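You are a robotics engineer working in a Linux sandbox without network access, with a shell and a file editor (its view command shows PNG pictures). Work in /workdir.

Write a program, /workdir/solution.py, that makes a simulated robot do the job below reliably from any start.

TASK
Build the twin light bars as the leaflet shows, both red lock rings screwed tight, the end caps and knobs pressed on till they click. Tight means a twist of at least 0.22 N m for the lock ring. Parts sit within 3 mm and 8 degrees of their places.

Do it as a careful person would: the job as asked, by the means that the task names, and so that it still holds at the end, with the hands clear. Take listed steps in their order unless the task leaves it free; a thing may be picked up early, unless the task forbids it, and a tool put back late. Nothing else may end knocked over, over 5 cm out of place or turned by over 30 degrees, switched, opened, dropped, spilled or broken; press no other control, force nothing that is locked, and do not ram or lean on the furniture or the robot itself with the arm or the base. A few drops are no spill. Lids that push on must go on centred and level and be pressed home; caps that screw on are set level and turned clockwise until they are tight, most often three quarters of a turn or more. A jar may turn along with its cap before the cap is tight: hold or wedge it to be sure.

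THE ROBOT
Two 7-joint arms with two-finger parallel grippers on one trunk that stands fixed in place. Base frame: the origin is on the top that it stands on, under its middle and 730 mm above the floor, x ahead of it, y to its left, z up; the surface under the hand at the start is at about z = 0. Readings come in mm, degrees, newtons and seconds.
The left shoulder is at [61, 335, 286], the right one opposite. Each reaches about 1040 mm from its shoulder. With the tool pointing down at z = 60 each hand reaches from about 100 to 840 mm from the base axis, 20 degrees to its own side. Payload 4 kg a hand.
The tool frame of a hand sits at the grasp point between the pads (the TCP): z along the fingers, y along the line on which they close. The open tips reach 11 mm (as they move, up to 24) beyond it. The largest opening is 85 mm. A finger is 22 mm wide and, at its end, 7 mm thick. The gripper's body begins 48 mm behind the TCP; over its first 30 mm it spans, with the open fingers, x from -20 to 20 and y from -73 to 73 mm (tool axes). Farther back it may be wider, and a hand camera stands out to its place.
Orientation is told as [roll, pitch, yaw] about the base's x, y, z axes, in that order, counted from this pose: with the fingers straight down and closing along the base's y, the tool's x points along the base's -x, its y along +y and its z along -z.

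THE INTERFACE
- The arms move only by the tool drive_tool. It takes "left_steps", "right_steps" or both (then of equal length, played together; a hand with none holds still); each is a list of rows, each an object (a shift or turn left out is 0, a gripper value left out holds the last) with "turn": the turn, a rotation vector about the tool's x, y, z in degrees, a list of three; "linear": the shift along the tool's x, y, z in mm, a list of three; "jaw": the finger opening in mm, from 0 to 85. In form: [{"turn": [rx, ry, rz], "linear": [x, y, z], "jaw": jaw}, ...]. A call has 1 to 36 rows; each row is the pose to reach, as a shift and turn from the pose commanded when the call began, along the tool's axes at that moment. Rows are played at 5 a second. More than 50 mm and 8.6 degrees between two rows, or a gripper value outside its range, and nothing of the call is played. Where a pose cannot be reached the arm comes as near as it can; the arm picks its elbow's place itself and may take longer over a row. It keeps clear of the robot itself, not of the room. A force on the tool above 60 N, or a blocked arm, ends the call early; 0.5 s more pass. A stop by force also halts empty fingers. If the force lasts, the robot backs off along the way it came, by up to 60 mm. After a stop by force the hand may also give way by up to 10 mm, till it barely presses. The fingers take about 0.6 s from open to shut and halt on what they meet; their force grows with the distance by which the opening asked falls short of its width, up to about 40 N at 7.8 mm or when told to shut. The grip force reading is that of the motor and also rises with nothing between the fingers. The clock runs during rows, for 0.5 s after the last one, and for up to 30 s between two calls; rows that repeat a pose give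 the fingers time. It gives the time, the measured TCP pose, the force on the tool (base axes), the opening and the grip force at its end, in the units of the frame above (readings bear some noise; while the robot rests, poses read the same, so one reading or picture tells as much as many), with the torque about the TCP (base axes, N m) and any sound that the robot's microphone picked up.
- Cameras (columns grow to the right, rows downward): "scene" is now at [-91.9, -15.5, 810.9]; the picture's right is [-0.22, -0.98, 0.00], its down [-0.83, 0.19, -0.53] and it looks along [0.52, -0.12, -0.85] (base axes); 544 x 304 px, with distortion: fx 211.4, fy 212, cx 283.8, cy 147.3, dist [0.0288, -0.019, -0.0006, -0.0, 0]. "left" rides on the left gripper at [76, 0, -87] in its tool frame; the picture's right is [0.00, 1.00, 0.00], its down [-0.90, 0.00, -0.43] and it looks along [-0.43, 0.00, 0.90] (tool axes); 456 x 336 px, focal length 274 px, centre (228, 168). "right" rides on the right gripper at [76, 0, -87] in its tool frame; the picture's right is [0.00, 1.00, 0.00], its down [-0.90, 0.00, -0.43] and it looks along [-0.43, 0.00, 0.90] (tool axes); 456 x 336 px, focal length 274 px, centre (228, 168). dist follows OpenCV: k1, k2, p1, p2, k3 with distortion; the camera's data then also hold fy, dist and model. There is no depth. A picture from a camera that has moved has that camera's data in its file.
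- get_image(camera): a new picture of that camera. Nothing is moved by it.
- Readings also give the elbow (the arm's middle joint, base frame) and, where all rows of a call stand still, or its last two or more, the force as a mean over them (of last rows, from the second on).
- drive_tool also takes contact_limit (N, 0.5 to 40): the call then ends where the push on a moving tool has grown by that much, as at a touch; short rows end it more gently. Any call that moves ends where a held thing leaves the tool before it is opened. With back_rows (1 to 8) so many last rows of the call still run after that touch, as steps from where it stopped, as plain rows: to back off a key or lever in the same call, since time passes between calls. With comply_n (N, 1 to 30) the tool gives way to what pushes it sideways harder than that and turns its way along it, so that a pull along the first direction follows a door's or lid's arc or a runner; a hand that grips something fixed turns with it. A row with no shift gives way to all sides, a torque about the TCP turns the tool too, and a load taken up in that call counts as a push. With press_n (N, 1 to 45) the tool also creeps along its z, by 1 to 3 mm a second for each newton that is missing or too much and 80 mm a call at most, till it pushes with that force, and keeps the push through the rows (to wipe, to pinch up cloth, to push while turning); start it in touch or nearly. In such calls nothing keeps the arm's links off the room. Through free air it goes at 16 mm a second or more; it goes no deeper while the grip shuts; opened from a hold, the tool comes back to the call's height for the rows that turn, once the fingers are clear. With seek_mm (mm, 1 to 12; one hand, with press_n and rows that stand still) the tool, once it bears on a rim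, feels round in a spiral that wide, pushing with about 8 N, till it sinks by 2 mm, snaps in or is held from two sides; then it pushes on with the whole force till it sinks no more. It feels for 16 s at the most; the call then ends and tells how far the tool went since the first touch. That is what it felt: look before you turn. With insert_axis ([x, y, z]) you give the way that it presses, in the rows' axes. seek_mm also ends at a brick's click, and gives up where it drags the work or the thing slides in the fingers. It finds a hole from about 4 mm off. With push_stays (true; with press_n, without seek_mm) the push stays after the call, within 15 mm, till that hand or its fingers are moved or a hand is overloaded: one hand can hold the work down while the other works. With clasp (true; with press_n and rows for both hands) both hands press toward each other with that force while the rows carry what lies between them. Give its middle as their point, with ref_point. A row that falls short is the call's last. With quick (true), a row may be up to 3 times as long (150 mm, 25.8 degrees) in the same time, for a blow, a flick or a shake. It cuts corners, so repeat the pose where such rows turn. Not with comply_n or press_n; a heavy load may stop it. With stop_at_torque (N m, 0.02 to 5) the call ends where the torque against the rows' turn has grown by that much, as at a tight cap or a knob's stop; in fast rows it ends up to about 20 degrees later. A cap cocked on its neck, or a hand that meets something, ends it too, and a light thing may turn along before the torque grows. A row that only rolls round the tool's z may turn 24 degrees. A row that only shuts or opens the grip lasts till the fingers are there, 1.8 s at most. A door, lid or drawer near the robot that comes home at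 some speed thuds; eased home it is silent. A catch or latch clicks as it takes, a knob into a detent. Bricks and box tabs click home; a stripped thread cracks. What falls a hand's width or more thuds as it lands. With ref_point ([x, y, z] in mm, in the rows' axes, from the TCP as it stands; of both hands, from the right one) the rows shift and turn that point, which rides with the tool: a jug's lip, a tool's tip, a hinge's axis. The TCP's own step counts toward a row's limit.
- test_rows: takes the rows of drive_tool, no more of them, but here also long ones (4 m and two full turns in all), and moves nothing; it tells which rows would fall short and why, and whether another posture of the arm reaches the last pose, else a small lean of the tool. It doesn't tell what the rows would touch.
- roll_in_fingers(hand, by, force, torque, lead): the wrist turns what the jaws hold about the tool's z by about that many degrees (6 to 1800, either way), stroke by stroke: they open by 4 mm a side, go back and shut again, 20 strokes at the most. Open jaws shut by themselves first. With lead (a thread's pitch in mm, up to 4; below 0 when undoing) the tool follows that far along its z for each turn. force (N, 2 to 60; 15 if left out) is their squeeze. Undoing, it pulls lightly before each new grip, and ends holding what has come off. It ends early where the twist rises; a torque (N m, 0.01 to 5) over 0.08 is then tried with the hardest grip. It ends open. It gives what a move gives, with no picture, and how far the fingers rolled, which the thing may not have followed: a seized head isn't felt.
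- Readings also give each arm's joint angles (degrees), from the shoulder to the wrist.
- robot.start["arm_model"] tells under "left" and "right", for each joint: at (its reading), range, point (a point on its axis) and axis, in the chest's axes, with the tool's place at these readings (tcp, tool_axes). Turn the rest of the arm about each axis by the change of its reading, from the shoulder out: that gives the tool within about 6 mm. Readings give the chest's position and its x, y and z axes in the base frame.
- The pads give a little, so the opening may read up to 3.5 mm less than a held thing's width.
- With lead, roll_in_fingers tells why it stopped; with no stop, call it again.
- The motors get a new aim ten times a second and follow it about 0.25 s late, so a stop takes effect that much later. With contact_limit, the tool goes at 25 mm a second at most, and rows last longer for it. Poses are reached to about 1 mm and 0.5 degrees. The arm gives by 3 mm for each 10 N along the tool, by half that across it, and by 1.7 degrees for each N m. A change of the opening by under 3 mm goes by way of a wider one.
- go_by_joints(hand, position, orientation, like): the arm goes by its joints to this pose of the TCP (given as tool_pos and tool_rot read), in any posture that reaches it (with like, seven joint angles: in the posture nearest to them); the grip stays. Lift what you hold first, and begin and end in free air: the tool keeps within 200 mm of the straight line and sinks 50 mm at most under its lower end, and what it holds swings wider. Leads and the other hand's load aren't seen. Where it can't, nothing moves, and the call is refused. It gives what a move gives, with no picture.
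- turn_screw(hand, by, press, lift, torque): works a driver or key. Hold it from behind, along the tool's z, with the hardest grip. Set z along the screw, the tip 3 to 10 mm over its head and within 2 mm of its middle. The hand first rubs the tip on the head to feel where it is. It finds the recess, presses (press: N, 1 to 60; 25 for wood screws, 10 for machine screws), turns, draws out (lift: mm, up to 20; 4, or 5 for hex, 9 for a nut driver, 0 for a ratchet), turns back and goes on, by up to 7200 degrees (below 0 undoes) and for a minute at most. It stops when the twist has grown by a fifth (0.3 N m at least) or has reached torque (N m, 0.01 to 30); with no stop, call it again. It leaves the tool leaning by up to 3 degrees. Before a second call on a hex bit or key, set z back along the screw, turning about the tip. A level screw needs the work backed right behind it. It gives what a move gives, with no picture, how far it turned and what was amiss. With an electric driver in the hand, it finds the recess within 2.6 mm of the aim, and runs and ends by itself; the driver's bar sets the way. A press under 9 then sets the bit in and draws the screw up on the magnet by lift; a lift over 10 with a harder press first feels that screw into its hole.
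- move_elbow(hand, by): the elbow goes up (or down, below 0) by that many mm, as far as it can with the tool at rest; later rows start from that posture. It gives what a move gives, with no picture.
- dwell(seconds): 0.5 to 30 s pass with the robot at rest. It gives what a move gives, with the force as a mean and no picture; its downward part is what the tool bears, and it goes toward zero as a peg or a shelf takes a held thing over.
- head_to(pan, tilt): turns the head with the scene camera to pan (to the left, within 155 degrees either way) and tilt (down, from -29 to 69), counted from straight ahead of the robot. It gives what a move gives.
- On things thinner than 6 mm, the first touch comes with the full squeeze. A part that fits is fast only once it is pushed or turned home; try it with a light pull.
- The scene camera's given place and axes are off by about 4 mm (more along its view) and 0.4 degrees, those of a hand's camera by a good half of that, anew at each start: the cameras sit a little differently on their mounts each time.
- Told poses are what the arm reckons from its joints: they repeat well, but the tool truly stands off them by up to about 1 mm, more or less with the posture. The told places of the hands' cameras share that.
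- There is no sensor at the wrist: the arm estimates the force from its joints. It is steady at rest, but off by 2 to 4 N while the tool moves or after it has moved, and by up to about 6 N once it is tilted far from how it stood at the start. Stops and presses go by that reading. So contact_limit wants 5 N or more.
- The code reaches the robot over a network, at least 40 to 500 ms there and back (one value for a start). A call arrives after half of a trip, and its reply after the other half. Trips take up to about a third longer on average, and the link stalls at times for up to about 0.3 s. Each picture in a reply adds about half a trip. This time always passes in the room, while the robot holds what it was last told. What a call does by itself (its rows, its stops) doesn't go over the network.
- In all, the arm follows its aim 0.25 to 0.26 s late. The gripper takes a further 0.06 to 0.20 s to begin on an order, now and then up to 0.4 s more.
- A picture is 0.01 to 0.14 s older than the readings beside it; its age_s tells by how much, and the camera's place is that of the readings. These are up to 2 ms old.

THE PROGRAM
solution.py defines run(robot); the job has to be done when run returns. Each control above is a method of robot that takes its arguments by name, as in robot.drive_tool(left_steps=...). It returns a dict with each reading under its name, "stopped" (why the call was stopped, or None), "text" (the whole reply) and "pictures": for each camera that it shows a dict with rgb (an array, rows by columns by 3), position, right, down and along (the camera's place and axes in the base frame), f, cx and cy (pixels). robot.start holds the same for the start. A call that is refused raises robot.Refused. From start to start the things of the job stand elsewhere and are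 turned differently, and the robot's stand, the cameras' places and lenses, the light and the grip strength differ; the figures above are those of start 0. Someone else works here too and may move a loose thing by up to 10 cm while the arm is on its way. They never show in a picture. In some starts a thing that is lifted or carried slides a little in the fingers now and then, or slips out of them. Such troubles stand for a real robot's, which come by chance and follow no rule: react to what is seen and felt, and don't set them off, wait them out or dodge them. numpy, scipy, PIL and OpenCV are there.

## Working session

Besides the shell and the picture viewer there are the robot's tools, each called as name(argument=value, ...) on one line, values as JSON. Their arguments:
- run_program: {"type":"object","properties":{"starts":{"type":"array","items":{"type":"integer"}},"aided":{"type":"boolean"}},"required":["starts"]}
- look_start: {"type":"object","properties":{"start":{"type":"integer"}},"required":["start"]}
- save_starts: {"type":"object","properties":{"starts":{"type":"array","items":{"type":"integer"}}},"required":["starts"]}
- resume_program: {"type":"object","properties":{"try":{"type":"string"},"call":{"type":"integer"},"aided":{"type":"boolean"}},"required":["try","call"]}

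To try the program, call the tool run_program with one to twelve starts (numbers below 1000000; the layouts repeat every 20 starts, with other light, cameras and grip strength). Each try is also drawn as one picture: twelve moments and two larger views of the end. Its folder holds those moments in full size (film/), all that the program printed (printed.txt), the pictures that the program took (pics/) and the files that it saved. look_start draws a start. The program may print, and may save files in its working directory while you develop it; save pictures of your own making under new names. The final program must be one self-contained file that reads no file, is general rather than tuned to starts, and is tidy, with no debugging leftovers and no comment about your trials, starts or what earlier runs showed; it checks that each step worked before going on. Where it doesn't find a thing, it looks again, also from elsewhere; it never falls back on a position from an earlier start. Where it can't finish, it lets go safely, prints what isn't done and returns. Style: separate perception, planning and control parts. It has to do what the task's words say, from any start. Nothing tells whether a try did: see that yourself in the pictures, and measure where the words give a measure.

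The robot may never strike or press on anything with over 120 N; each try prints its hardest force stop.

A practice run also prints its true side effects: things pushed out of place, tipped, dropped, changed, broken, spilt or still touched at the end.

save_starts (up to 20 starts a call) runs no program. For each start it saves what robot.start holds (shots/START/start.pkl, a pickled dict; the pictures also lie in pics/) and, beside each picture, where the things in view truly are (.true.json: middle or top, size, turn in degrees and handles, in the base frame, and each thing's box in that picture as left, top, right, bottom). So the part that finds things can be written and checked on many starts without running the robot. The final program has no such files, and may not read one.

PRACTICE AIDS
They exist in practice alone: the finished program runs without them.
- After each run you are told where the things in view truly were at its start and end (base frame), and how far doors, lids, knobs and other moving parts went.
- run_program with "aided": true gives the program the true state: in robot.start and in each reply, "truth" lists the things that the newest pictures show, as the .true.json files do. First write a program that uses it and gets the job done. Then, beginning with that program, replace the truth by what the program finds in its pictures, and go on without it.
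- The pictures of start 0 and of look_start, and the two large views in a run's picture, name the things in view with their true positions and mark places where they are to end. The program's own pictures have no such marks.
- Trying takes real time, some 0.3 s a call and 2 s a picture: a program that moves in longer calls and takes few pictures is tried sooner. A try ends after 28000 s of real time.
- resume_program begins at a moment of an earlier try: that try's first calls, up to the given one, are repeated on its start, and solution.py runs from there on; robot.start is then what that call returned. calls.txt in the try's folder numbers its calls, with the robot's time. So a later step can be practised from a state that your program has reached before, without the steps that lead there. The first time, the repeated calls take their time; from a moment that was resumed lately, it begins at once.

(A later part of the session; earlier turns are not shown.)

```bash
cd /workdir/dev; ls; ls src; cat mk.sh mkfinal.sh mkblind.sh; wc -l src/*.py
```

```text
benches
brief.sh
bycall.py
crop.py
dims.py
drop_hook.py
ed.py
env.py
expo.py
kit0.py
lib0.py
lint.py
mech.py
mk.sh
mkblind.sh
mkdrop.sh
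mkfinal.sh
mont.py
moved.py
pv.py
show.py
show2.py
solution_run026.py
solution_run029.py
solution_run031.py
src
src_v1
src_v2a
src_v2b
src_v3
stats.py
surv.py
t1.py
t10.py
t11.py
t12.py
t13.py
t14.py
t15.py
t16.py
t17.py
t18.py
t19.py
t1arm.py
t2.py
t20.py
t21.py
t22.py
t3.py
t4.py
t411.py
t411b.py
t5.py
t6.py
t7.py
t8.py
t9.py
tacross.py
tgain.py
tgain2.py
theld.py
tlook.py
tmiss.py
tools.py
tplan1.py
trank.py
tsus.py
a_head.py
b_kit.py
c_fit.py
d_find.py
e_depth.py
f_reach.py
g_plan.py
h_arm.py
i_build.py
z_dev.py
#!/bin/bash
cd /workdir/dev; cat src/*.py > ../solution.py; python3 -c "import sys; sys.path.insert(0,'/workdir'); import solution" && wc -l ../solution.py
python3 lint.py
#!/bin/bash
cd /workdir/dev; cat src/[a-i]*.py | grep -v '#DEV$' > ../solution.py; python3 -c "import sys; sys.path.insert(0,'/workdir'); import solution" && wc -l ../solution.py
python3 lint.py
#!/bin/bash
# usage: mkblind.sh 1003:right 1006:left ...   (dev build; that camera counts as overexposed in that saved start)
cd /workdir/dev; ./mk.sh
python - "$@" >> ../solution.py <<'P'
import sys,pickle
T={}
for a in sys.argv[1:]:
    s,side=a.split(':'); d=pickle.load(open(f'/workdir/shots/{s}/start.pkl','rb')); T[tuple(float(x) for x in d['left_tool_pos'])]=side
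print(f"def BLIND(robot): return next((s for p,s in {T}.items() if length(np.subtract(p,robot.start['left_tool_pos']))<1),'')")
P
tail -1 ../solution.py
  195 src/a_head.py
  167 src/b_kit.py
  220 src/c_fit.py
  157 src/d_find.py
  253 src/e_depth.py
  112 src/f_reach.py
  307 src/g_plan.py
  149 src/h_arm.py
  379 src/i_build.py
   24 src/z_dev.py
 1963 total
```

```bash
cd /workdir/dev; cat src/e_depth.py; cat tsus.py
```

```text
def cells_of(points):
    cells = np.round((points[..., :2] - CORNER) / CELL).astype(np.int32)
    return np.clip(cells, 0, np.array(GRID.shape[:2]) - 1)


def disc(radius):
    reach = int(radius / CELL)
    return np.uint8(length(np.indices((2 * reach + 1,) * 2).T - reach) <= reach + 0.3)


def stamp(heights, hull, height):
    """Sets the cells under a convex hull to a height."""
    cv2.fillConvexPoly(heights, cv2.convexHull(np.int32(cells_of(hull)[:, ::-1])), float(height))


def hulls_of(parts):
    return [hull for part in parts for hull in part.hulls()]


def heights_of(parts):
    """A map of how high the parts stand."""
    heights = np.full(GRID.shape[:2], BARE, np.float32)
    for hull in sorted(hulls_of(parts), key=lambda hull: hull[:, 2].max()):
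        stamp(heights, hull, hull[:, 2].max())
    return heights


def shape_of(parts):
    shapes = [part.kind.shape.placed(part.pose) for part in parts]
    return sum(shapes[1:], shapes[0])


def unblocked(view, target, others):
    """A view without whatever of the others stands between the camera and the target."""
    core = (0.8 * target.points + 0.2 * target.middle)[::3]
    hulls = []
    for other in others:
        points, eye = (carry(inverse(other.pose), place) for place in (core, view.pose[:3, 3]))
        hulls += [carry(other.pose, solid.corners) for solid in other.kind.shape.solids
                  if other is not target and solid.hides(points, eye).any() and not solid.contains(points).any()]
    return view.without(hulls)


class Bench:
    """What is known of the table: the plinth, the parts on and around it, and the heights of all else."""

    def __init__(self):
        self.plinth = None
        self.fitted, self.loose = [], []
        self.clutter = heights_of([])
        self.work_area = np.zeros(GRID.shape[:2], np.uint8)
        self.last_seen = {}

    def built(self):
        return [self.plinth] + [seat.placed(self.plinth.pose) for seat in self.fitted] if self.plinth else []

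    def known(self):
        return self.built() + self.loose

    def assembly(self):
        """The plinth and everything that is fitted to it, as one part."""
        return Part(replace(PLINTH, shape=shape_of([Part(PLINTH, np.eye(4))] + self.fitted)), self.plinth.pose)

    def below(self, seat):
        """The fitted parts that this seat stands on."""
        return [other for other in self.fitted if apart(other.pose, seat.pose) < 1]

    def lacking(self, kind):
        """How many parts of a kind are neither fitted nor known to be loose."""
        return sum(part.kind is kind for part in SEATS) - sum(part.kind is kind for part in self.fitted + self.loose)

    def forget(self, part):
        """Takes a part off the list of the loose ones, and keeps its place as one to look for it."""
        self.last_seen[part.kind] = part.middle
        if part in self.loose:
            self.loose.remove(part)

    def ceiling(self, kind):
        """A map of how high a stray part may reach; it isn't sought far away, among other things or on the robot."""
        near = CELL * ndimage.distance_transform_edt(self.work_area == 0) < 160
        heaps, _ = ndimage.label(cv2.morphologyEx(np.uint8(self.clutter > 0), cv2.MORPH_CLOSE, disc(40)))
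        foreign = (heaps > 0) & (np.bincount(heaps.ravel())[heaps] > (80 / CELL) ** 2)
        free = ~foreign & (length(GRID[:, :, None] - COLUMNS).min(2) > COLUMN_RADIUS - 10)
        return (cv2.dilate(heights_of(self.known()), disc(10)).clip(0) + kind.height + 11) * (near & free)

    # ---- From views of the whole table

    def find_plinth(self, rounds):
        """Finds the bare plinth in the best of some rounds of pictures, and tells whether it did."""
        best = best_of(fit for views in rounds for fit in search(views, PLINTH, 0))
        note("plinth found", round(best.score, 2))  #DEV
        self.plinth = Part(PLINTH, best.pose) if best.score > PLINTH.clarity else None
        return self.plinth is not None

    def calibrate(self, views):
        """Gives the camera's true place on the hand, from views of the bare plinth from several sides."""
        def mount(values):
            return CAMERA_MOUNT @ pose_of(values[:3], values[3:6])

        def plinth(values):
            return self.plinth.pose @ upright(values[6], values[7], 0, values[8])

        fit = fit_edges(views, PLINTH.shape, lambda values, view: inverse(view.tool @ mount(values)) @ plinth(values),
                        (3, 3, 4, 0.5, 0.5, 0.5, 5, 5, 3), reaches=(8, 8, 6, 4, 3, 2, 2, 1.5, 1.5))
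        note("mount", fit.values, round(fit.support, 2))  #DEV
        if fit.support < 0.5:
            return None
        self.plinth.pose = plinth(fit.values)
        return mount(fit.values)

    def take_stock(self, views):
        """Finds the parts that stand on the table, the tall ones first as they may hide the others."""
        self.loose = []
        for kind in KINDS:
            for fit in search([view.without(hulls_of(self.known()), 1) for view in views], kind, self.lacking(kind)):
                if fit.score > 0.25: note("found" if self.lacking(kind) and fit.score > kind.clarity else "spare", kind.name, fit.pose[:3, 3], round(fit.score, 2))  #DEV
                alone = all(apart(fit.pose, part.pose) > 18 for part in self.loose)
                if self.lacking(kind) and fit.score > kind.clarity and alone:
                    self.loose.append(Part(kind, fit.pose))
        stamp(self.work_area, np.vstack(hulls_of(self.known())), 1)

    def map_clutter(self, rounds):
        """Takes the heights of everything that is no part of the kit."""
        for first, *others in zip(*rounds):
            points = raised_points([first.without(hulls_of(self.known()), 6), *others])
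            np.maximum.at(self.clutter, tuple(cells_of(points).T), points[:, 2])
        self.clutter = cv2.morphologyEx(self.clutter, cv2.MORPH_CLOSE, disc(20))

    def review(self, views):
        """Follows the plinth if it was moved, and forgets the loose parts that are no longer in their places."""
        whole = self.assembly()
        fit = best_of(settle(views, whole, play=12))
        if fit.score < 2 * PLINTH.clarity:
            fit = best_of([fit] + search(views, whole.kind, 0))
        note("review plinth", fit.pose[:2, 3] - whole.pose[:2, 3], round(fit.score, 2))  #DEV
        if fit.score > 1.5 * PLINTH.clarity:
            self.plinth.pose = fit.pose
        for part in list(self.loose):
            seeing = [unblocked(view, part, self.known()) for view in showing(views, part)]
            fit = fit_part(seeing, part, (1, 1, 0, 0, 0, 0), (3, 2, 2))
            if fit.score < 0.85 * part.kind.clarity or not part.stands:
                note("review gone", part.kind.name, part.pose[:3, 3], round(fit.score, 2))  #DEV
                self.forget(part)

    def suspects(self, views, first_views, kind):
        """Places to look closely for a missing part: where it may stand, and where its colours have appeared."""
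        views = [view.without(hulls_of(self.known()[1:]), 1) for view in views]
        changes = [view.changed_since(first) for view, first in zip(views, first_views)]
        ceiling = self.ceiling(kind)
        rankings = [likely_spots(changes, patch, LEVELS, ceiling) for patch in kind.patches]
        spots = [Part(kind, fit.pose).middle for fit in search(views, kind, 24)
                 if fit.score > 0.7 * kind.clarity and ceiling[tuple(cells_of(fit.pose[:3, 3]))]]
        spots += [ranking[rank] for rank in range(self.lacking(kind) + 2) for ranking in rankings if rank < len(ranking)]
        for spot in (self.last_seen.get(kind, self.plinth.middle), self.plinth.middle):
            spots.append(np.append(spot[:2], max(ceiling[tuple(cells_of(spot))] - kind.height, 10)))
        note("suspects", kind.name, *np.round(spots).astype(int))  #DEV
        return [spot for i, spot in enumerate(spots) if all(length(spot - other) > 30 for other in spots[:i])]

    # ---- From close views

    def overlap(self, part):
        """The share of a supposed part that lies within things already known; the battery may lie in its well."""
        if part.kind is BATTERY:
            return 0
        points = carry(part.pose, np.vstack([points for _, points in part.kind.patches]))
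        inside = [solid.contains(carry(inverse(other.pose), points))
                  for other in self.known() for solid in other.kind.shape.solids]
        return np.any(inside, axis=0).mean()

    def rests(self, part):
        """Whether a supposed part comes down to the table or to something known."""
        under = cv2.dilate(heights_of(self.known()), disc(5))[tuple(cells_of(part.points).T)]
        return -5 < part.points[:, 2].min() < max(under.max(), 0) + 5

    def identify(self, views, kind, spot):
        """Looks for a part that lies in any way near a spot, and lists it as loose if it is there."""
        reach = int((45 + kind.extent) / CELL)
        window = tuple(slice(max(cell - reach, 0), cell + reach) for cell in cells_of(spot))
        for place in likely_spots(views, kind.patches[0], LEVELS, self.ceiling(kind)[window], GRID[window])[:4]:
            poses = tumbled_guesses(views, kind, place)
            if len(poses) == 0 or self.overlap(Part(kind, poses[0])) > 0.6:
                continue
            fit = fit_tumbled([unblocked(view, Part(kind, poses[0]), self.known()) for view in views], kind, poses)
            part = Part(kind, fit.pose)
            if kind is TUBE and lean_of(part.pose) > 90:
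                part.pose = part.pose @ turned_about(kind.middle, (180, 0, 0))
            note("identify", kind.name, part.middle, "lean", round(lean_of(part.pose)), round(fit.support, 2), round(fit.colour, 2), "overlap", round(self.overlap(part), 2), round(fit.score, 2))  #DEV
            plausible = self.overlap(part) < 0.3 and self.rests(part) and len(showing(views, part)) > 1
            if plausible and fit.score > 0.75 * kind.clarity:
                if part.stands:
                    part.pose = upright(*part.middle[:2], 0, yaw_of(part.pose))
                for view in views: view.fits.append((kind.name, part.pose))  #DEV
                for hull in part.hulls():
                    stamp(self.clutter, hull, BARE)
                self.loose.append(part)
                return True
        return False

    def locate(self, view, part):
        """Brings a loose part's pose up to date, and tells how well it is seen: from 1 up, plainly."""
        fits = settle([unblocked(view, part, self.known())], part, play=90 if part.stands else 6)
        if part.kind is WHITE_KNOB:  # in the hand's shadow it is the table's grey; faint edges in its known place do
            fits[0].support *= 1.6
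        fit = max(fits, key=lambda fit: fit.support * (3 + fit.colour))
        plainness = fit.support / (0.8 * part.kind.clarity)
        if part.kind is ADAPTER and part.stands:
            peg = fit_pose([view], PEG, fit.pose, (0.5, 0.5, 0, 0, 0, 8), reaches=(2, 2, 1.5, 1.5, 1.5))
            fit.pose = upright(*fit.pose[:3, 3], yaw_of(peg.pose))
        note("locate", part.kind.name, fit.pose[:3, 3], fit.pose[:2, 3] - part.pose[:2, 3], round(angle_between(fit.pose, part.pose)), round(fit.colour, 2), round(fit.support, 2))  #DEV
        view.fits.append((part.kind.name, fit.pose))  #DEV
        if plainness > 1:
            part.pose = fit.pose
        return plainness

    def follow_plinth(self, view):
        """Brings the plinth's pose up to date, and tells whether it is seen."""
        view = unblocked(view, self.plinth, self.loose)
        fit = fit_pose([view], self.assembly().kind.shape, self.plinth.pose, (3, 3, 0, 0, 0, 1))
        note("plinth", fit.pose[:2, 3] - self.plinth.pose[:2, 3], round(yaw_of(fit.pose), 2), round(fit.support, 2))  #DEV
        view.fits.append(("plinth", fit.pose))  #DEV
        if fit.support > LEAST_SUPPORT:
            self.plinth.pose = fit.pose
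        return fit.support > LEAST_SUPPORT

    def sight(self, view, seat):
        """Where a seat is, by the plinth and by the parts right under it; None if the plinth isn't seen."""
        if not self.follow_plinth(view):
            return None
        if not self.below(seat):
            return self.plinth.pose @ seat.pose
        fit = fit_pose([unblocked(view, self.plinth, self.loose)], shape_of(self.below(seat)[-2:]), self.plinth.pose,
                       (1, 1, 0, 0, 0, 0), reaches=(3, 2, 1.5, 1.5))
        note("tower", fit.pose[:2, 3] - self.plinth.pose[:2, 3], round(fit.support, 2))  #DEV
        view.fits += [(p.kind.name, fit.pose @ p.pose) for p in self.below(seat)[-2:]]  #DEV
        return (fit if fit.support > LEAST_SUPPORT else self.plinth).pose @ seat.pose

    def check_seat(self, view, seat):
        """Lists a part as fitted or not by whether it is seen on its seat, and gives the gap under it."""
        kind, place = seat.kind, self.plinth.pose @ seat.pose
        best = max((fit_part([view], Part(kind, raised(place, gap)), (0.3, 0.3, 3, 0, 0, 0), (4, 3, 2, 2, 1.5))
                    for gap in (0, 5, 10)), key=lambda fit: fit.support)
        note("seated", kind.name, best.pose[:3, 3] - place[:3, 3], round(best.colour, 2), round(best.support, 2))  #DEV
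        view.fits.append((kind.name, best.pose))  #DEV
        seen = best.support > LEAST_SUPPORT and best.score > 0.6 * kind.clarity
        gap = best.pose[2, 3] - place[2, 3] if seen else np.inf
        if seat in self.fitted:
            self.fitted.remove(seat)
            self.forget(Part(kind, place))
        if gap < SEATED + (THREAD_LENGTH if kind is RING else kind.entry * kind.clicks):
            self.fitted.append(seat)
        return gap
exec(open('/workdir/dev/env.py').read())
from bycall import *
exec(REPLAY)
for f in sorted(glob.glob('benches/*.pkl'))[int(sys.argv[1])::2]:
    r=f[8:-4]; pl,loose,cl,wa=pickle.load(open(f,'rb'))
    b=Bench(); b.plinth=Part(PLINTH,pl); b.loose=[Part(K[n],p) for n,p in loose]; b.clutter=cl; b.work_area=wa
    fs=list(pics(r).values()); m={'right':b.calibrate([mk(f) for f in fs[42:46]]),'left':b.calibrate([mk(f) for f in fs[46:50]])}
    views=[mk(f,m).without(hulls_of(b.known()[1:]),1) for f in fs[1:42:3]]; o=[]; T=[]
    for kind in KINDS:
        t=time.process_time(); c=b.ceiling(kind)
        o+=[(kind.name,np.round(fit.pose[:2,3]).astype(int).tolist(),round(float(fit.score/kind.clarity),2)) for fit in search(views,kind,24) if fit.score>.7*kind.clarity and c[tuple(cells_of(fit.pose[:3,3]))]]
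        T.append(round(time.process_time()-t))
    print(r[-3:],np.round(pl[:2,3]),max(T),o,flush=True)
```

```bash
cd /workdir/dev; cat src/a_head.py src/b_kit.py
```

```text
"""Builds the twin light bars: finds the kit, then fits its parts in the leaflet's order.

The file has four parts: the shapes of the kit and the hand, perception, planning
and control. Lengths are in mm, angles in degrees, and poses are 4x4 matrices.
"""
from contextlib import suppress
from copy import copy
from dataclasses import dataclass, replace
from functools import lru_cache, partial
from itertools import combinations, product

import cv2
import numpy as np
from scipy import ndimage
from scipy.spatial.transform import Rotation

# =============================================================================
# Shapes
# =============================================================================


def pose_of(position=(0, 0, 0), turn=(0, 0, 0)):
    """The pose at a position, turned by a rotation vector."""
    pose = np.eye(4)
    pose[:3, :3] = cv2.Rodrigues(np.radians(np.asarray(turn, float)))[0]
    pose[:3, 3] = position
    return pose


def upright(x=0.0, y=0.0, z=0.0, yaw=0.0):
    return pose_of((x, y, z), (0, 0, yaw))


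def shifted(pose, shift):
    return pose_of(shift) @ pose


def raised(pose, height):
    return shifted(pose, (0, 0, height))


def inverse(pose):
    return np.linalg.inv(pose)


def carry(pose, points):
    """Points given in a pose's frame, or in those of a stack of poses, in the frame outside."""
    return np.asarray(points, float) @ np.swapaxes(pose[..., :3, :3], -1, -2) + (
        pose[:3, 3] if pose.ndim == 2 else pose[:, None, :3, 3])


def turn_of(pose):
    return Rotation.from_matrix(pose[:3, :3]).as_rotvec(degrees=True)


def yaw_of(pose):
    return np.degrees(np.arctan2(pose[1, 0], pose[0, 0]))


def lean_of(pose):
    """The angle between a pose's z axis and the vertical."""
    return np.degrees(np.arccos(np.clip(pose[2, 2], -1, 1)))


def wrapped(angle, period=360.0):
    return (angle + period / 2) % period - period / 2


def length(vectors):
    return np.linalg.norm(vectors, axis=-1)


def angle_between(a, b):
    return np.degrees(np.arccos(np.clip(((a[:3, :3] * b[:3, :3]).sum() - 1) / 2, -1, 1)))


def turned_about(point, turn):
    """The motion that turns by a rotation vector about a point."""
    return pose_of(point, turn) @ pose_of(np.negative(point))


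def apart(a, b):
    """The level distance between two poses."""
    return length(a[:2, 3] - b[:2, 3])


def circle(radius, z, at=(0, 0)):
    count = 36 if radius > 8 else 12
    angles = np.arange(count) * 2 * np.pi / count
    radius = radius / np.sqrt(np.cos(np.pi / count))
    return np.c_[at[0] + radius * np.cos(angles), at[1] + radius * np.sin(angles), np.full(count, z)]


def rectangle(size_x, size_y, z, at=(0, 0)):
    corners = np.array([[1, -1], [1, 1], [-1, 1], [-1, -1]]) * [size_x / 2, size_y / 2]
    return np.c_[corners + at, np.full(4, z)]


def square(size, z, at=(0, 0)):
    return rectangle(size, size, z, at)


class Solid:
    """A convex body, lofted through level outlines from the lowest to the highest."""

    def __init__(self, *outlines):
        self.outlines = np.array(outlines, float)
        self.corners = self.outlines.reshape(-1, 3)
        lower, upper = self.outlines[:-1], self.outlines[1:]
        sides = np.cross(np.roll(lower, -1, axis=1) - lower, upper - lower)
        self.sides = sides / length(sides)[..., None]
        self.normals = np.vstack([self.sides.reshape(-1, 3), [[0, 0, -1], [0, 0, 1]]])
        anchors = np.vstack([lower.reshape(-1, 3), lower[0, :1], upper[-1, :1]])
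        self.offsets = (self.normals * anchors).sum(1)

    def edges(self):
        """Yields each edge's two ends and the normals of the two faces that meet there."""
        count = self.outlines.shape[1]
        flat = np.tile([0.0, 0, 1], (1, count, 1))
        faces = np.concatenate([-flat, self.sides, flat])
        for level, i in product(range(len(self.outlines)), range(count)):
            ring = self.outlines[level]
            yield ring[i], ring[(i + 1) % count], faces[level, i], faces[level + 1, i]
            if level:
                yield self.outlines[level - 1, i], ring[i], faces[level, i - 1], faces[level, i]

    def contains(self, points):
        return (points @ self.normals.T < self.offsets).all(-1)

    def hides(self, points, eye):
        """Which of the points this body hides from the eye."""
        outside = points @ self.normals.T - self.offsets + 0.1
        rate = (eye - points) @ self.normals.T
        crossing = -outside / np.where(np.abs(rate) < 1e-9, 1e-9, rate)
        enter = np.where(rate < 0, crossing, 0).max(1)
        leave = np.where(rate >= 0, crossing, 1).min(1)
        return enter < leave


class Shape:
    """Solids and flat marks, with points sampled along all their edges.

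    A mark shows from the side from which it runs anticlockwise. An edge shows
    within the outline where its faces meet at the crease angle or more.
    """

    def __init__(self, solids, marks=(), crease=72, marks_only=False):
        self.solids, self.marks = list(solids), list(marks)
        self.corners = np.vstack([solid.corners for solid in self.solids])
        edges = [] if marks_only else [edge for solid in self.solids for edge in solid.edges()]
        for mark in self.marks:
            face = np.cross(mark[1] - mark[0], mark[2] - mark[1])
            edges += [(a, b, face, (0, 0, 0)) for a, b in zip(mark, np.roll(mark, -1, 0))]
        samples = []
        for start, end, face_a, face_b in edges:
            size = length(end - start)
            count = 1 if size < 3.2 else int(min(size, 2.2 * np.sqrt(size)))
            for share in (np.arange(count) + 0.8) / (count + 0.6):
                samples.append((start + share * (end - start), (end - start) / size, face_a, face_b))
        self.points, self.tangents, self.face_a, self.face_b = np.array(samples).transpose(1, 0, 2)
        self.sharp = (self.face_a * self.face_b).sum(1) < np.cos(np.radians(crease))

    def visible_edges(self, eye):
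        """The points and directions of the outline and the creases that the eye sees."""
        sight = eye - self.points
        front_a, front_b = (self.face_a * sight).sum(1) > 0, (self.face_b * sight).sum(1) > 0
        index = np.flatnonzero((front_a != front_b) | (front_a & self.sharp))
        for solid in self.solids:
            index = index[~solid.hides(self.points[index], eye)]
        return self.points[index], self.tangents[index]

    def placed(self, pose):
        solids = [Solid(*carry(pose, solid.outlines)) for solid in self.solids]
        return Shape(solids, [carry(pose, mark) for mark in self.marks])

    def __add__(self, other):
        return Shape(self.solids + other.solids, self.marks + other.marks)


def turned_body(*profile, at=(0, 0)):
    return Solid(*(circle(radius, z, at) for radius, z in profile))


def square_body(*profile, at=(0, 0)):
    return Solid(*(square(size, z, at) for size, z in profile))


def box(xs, ys, zs):
    return np.array(list(product(xs, ys, zs)), float)


def wire_points(hulls):
    """Points along the lines between the corners of each hull."""
    pairs = [pair for hull in hulls for pair in combinations(hull, 2)]
    return np.vstack([np.linspace(a, b, int(length(a - b) / 5) + 2) for a, b in pairs])


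@dataclass(eq=False)
class Kind:
    """A sort of part. Its frame lies in the middle of its base, with z up as it is fitted."""
    name: str
    shape: Shape
    patches: list  # (colour, points) that tell it from other things, the most telling first
    clarity: float  # the score that it reaches at least where it is plainly seen
    symmetry: int = 0  # the turn about z after which it is the same; 0 where it is round
    width: float = 0  # between the pads, in the usual grip
    grip_height: float = 0  # of the TCP over the base, in the usual grip
    holds: tuple = ()  # (height, yaw, width) of all places where it can be pinched across its axis
    entry: float = 0  # how far it goes down from the top of its peg or well
    clicks: bool = False

    @property
    def height(self):
        return self.shape.corners[:, 2].max()

    @property
    def middle(self):
        return np.array([0, 0, self.height / 2])

    @property
    def anchor(self):
        """The middle of its most telling patch."""
        return self.patches[0][1].mean(0)

    @property
    def extent(self):
        """How far it reaches from its anchor."""
        return length(self.shape.corners - self.anchor).max()


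def dots(radius, *heights, at=(0, 0)):
    return np.vstack([circle(1, z) * (radius, radius, 1) + (*at, 0) for z in heights])


STUDS = ((-95, 0), (95, 0))
BLUE_SHAFT, WHITE_SHAFT, WELL = (-28, -25), (28, -25), (0, 17)
DECK = 28
PEG = Shape([square_body((7.8, 14), (7.8, 23.6), (5.2, 26))], crease=15)

PLINTH = Kind(
    "plinth",
    Shape([Solid(rectangle(259, 89.2, 1.4), rectangle(259, 89.2, 26.7), rectangle(256.4, 86.6, DECK))]
          + [turned_body((13.65, DECK), (13.65, 39.8), at=at) for at in STUDS]
          + [square_body((5.9, 39.8), (5.9, 45.3), (3.6, 47), at=at) for at in STUDS]
          + [turned_body((3, DECK), (3, 37.5), (2, 39), at=at) for at in (BLUE_SHAFT, WHITE_SHAFT)],
          [circle(12.7, DECK, BLUE_SHAFT), circle(12.7, DECK, WHITE_SHAFT), rectangle(56.6, 36.6, DECK, WELL)]),
    [("blue", dots(8, DECK, at=BLUE_SHAFT))]
    + [("dark", dots(3, DECK, at=corner[:2])) for corner in rectangle(236, 68, DECK)]
    + [("pale", dots(8, DECK, at=WHITE_SHAFT))],
    clarity=0.2, symmetry=360)
BATTERY = Kind(
    "battery pack",
    Shape([Solid(rectangle(51, 31, 0), rectangle(56, 36, 2.8), rectangle(56, 36, 28.7), rectangle(53.4, 33.4, 30))],
          [rectangle(2.5, 20, 30, (x, 0)) for x in (-10, 10)]),
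    [("yellow", box((-24, -15, 15, 24), (-14, 0, 14), (4, 26)))],
    clarity=0.55, symmetry=180, width=36, grip_height=41, entry=16,
    holds=tuple((z, yaw, width) for z in (8, 15, 22) for yaw, width in ((0, 36), (90, 56))))
WHITE_KNOB = Kind(
    "white knob",
    Shape([turned_body((9.9, 0), (9.9, 14.8), (8.8, 16))], [circle(3.1, 0)[::-1]]),
    [("white", dots(5, 12))],
    clarity=0.48, width=19.6, grip_height=27, entry=10, clicks=True, holds=((1.5, 0, 19.6), (14.5, 0, 19.6)))
BLUE_KNOB = replace(WHITE_KNOB, name="blue knob", patches=[("blue", dots(7, 3, 13))], clarity=0.58)
ADAPTER = Kind(
    "foot adapter",
    Shape([turned_body((12.9, 0), (12.9, 3.1)), turned_body((10.5, 3.1), (10.5, 12.6), (9.4, 14)), *PEG.solids]),
    [("brass", dots(2.5, 18, 23)), ("pale", dots(9, 12))],
    clarity=0.4, symmetry=90, width=20.8, grip_height=28.5, entry=7, holds=((3, 0, 25.8),))
RING = Kind(
    "lock ring",
    Shape([turned_body((18.8, 0), (18.8, 16))], [circle(10.8, 16), circle(13.8, 0)[::-1]]),
    [("red", dots(16, 3, 13))],
    clarity=0.48, width=37.6, grip_height=25, entry=35, holds=((1, 0, 37.6), (8, 0, 37.6), (15, 0, 37.6)))
STICK = Kind(
    "light stick",
    Shape([turned_body((14, 0), (14, 16)), square_body((15.2, 16), (15.2, 91.6), (11.2, 95.8)),
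           square_body((7.8, 95.8), (7.8, 105.6), (5.2, 108))]),
    [("brass", dots(2.5, 103)), ("black", dots(11, 11)), ("pale", dots(5, 35, 75))],
    clarity=0.36, symmetry=90, width=15.2, grip_height=95, entry=12, holds=((8, 0, 28), (55, 0, 15.2), (80, 0, 15.2)))
TUBE = Kind(
    "diffuser tube",
    Shape([turned_body((14, 0), (14, 78.5))], [circle(11, 78.5), circle(11, 0)[::-1]]),
    [("sky", dots(12, *np.linspace(3, 75.5, 6))[::2])],
    clarity=0.45, width=27.6, grip_height=75, entry=92, holds=((15, 0, 27.6), (39, 0, 27.6), (63, 0, 27.6)))
CAP = Kind(
    "end cap",
    Shape([turned_body((14, 0), (14, 16), (11, 19))], [circle(5.7, 0)[::-1]]),
    [("black", dots(10, 4, 14))],
    clarity=0.55, width=27.6, grip_height=27, entry=12, clicks=True, holds=((1, 0, 27.6), (8, 0, 27.6), (15, 0, 27.6)))
KINDS = (STICK, TUBE, BATTERY, RING, ADAPTER, CAP, BLUE_KNOB, WHITE_KNOB)


@dataclass(eq=False)
class Part:
    kind: Kind
    pose: np.ndarray

    def placed(self, pose):
        return Part(self.kind, pose @ self.pose)

    def hulls(self):
        return [carry(self.pose, solid.corners) for solid in self.kind.shape.solids]

    @property
    def middle(self):
        return carry(self.pose, self.kind.middle)

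    @property
    def points(self):
        return carry(self.pose, self.kind.shape.points)

    @property
    def stands(self):
        """Whether it is upright on the table."""
        return lean_of(self.pose) < 9 and abs(self.pose[2, 3]) < 3.5


@dataclass(eq=False)
class Load(Part):
    """A part in the fingers, with its pose in the tool's frame and its width between the pads."""
    width: float


# Every part in its place on the plinth, in the leaflet's order.
TOWER = ((ADAPTER, 40), (RING, 31.2), (STICK, 54), (TUBE, 70), (STICK, 150), (TUBE, 166), (CAP, 246))
SEATS = [Part(BATTERY, upright(*WELL, 12.3)),
         Part(WHITE_KNOB, upright(*WHITE_SHAFT, 29)),
         Part(BLUE_KNOB, upright(*BLUE_SHAFT, 29)),
         *(Part(kind, upright(*at, z)) for kind, z in TOWER for at in STUDS)]
THREAD_LENGTH, THREAD_LEAD, TIGHT_TWIST = 5.6, 2.0, 0.22
SEATED = 3.5

COLUMNS, COLUMN_RADIUS = np.array([(60, 330), (0, 0), (60, -330)]), 62
DOWN = np.diag([-1.0, 1, -1, 1])
CAMERA_MOUNT = pose_of((75.7, 0, -86.7), (0, -25.49, 0)) @ upright(yaw=90)
SIGHT_LINES = np.linspace([CAMERA_MOUNT[:3, 3]], [(0, -8, 15), (0, 8, 15)], 20).reshape(-1, 3)  # to between the pads
WIDE_OPEN = 85


def tip_reach(opening):
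    """How far the fingertips stand beyond the TCP at this opening."""
    return np.interp(opening, (0, 20, 40, 60, 75, 85), (24.2, 23.8, 22.2, 18.8, 14.8, 11))


@lru_cache
def finger_hulls(opening):
    """The corners, in the tool's frame, of the fingertips and of the links behind them."""
    inner, tip = min(opening, WIDE_OPEN) / 2, tip_reach(opening)
    profiles = ((11, ((inner, tip), (inner + 8.5, tip), (inner + 13, tip - 42), (inner, tip - 42))),
                (15, ((inner + 3, tip - 37), (inner + 32, tip - 44), (68, tip - 100), (40, tip - 104))),
                (20, ((inner, tip - 47), (inner + 12, tip - 50), (32, -75), (0, -75))))
    return np.array([[(x, side * y, z) for x in (-half, half) for y, z in profile]
                     for half, profile in profiles for side in (1, -1)])


@lru_cache
def hand_points(opening):
    """Points over the fingers, the cameras and the wrist, in the tool's frame."""
    housings = [box((63, 97), (-14, 14), (-114, -84)), box((36, 70), (-5, 5), (-125, -103)),
                box((-55, -30), (-19, 19), (-120, -84)), box((36, 70), (-46, 46), (-175, -146))]
    wrist = [circle(38 if z > -215 else 48, z) for z in range(-100, -340, -10)] + [circle(28, -100)]
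    return np.unique(np.round(np.vstack([wire_points([*finger_hulls(opening), *housings]), *wrist])), axis=0)
```

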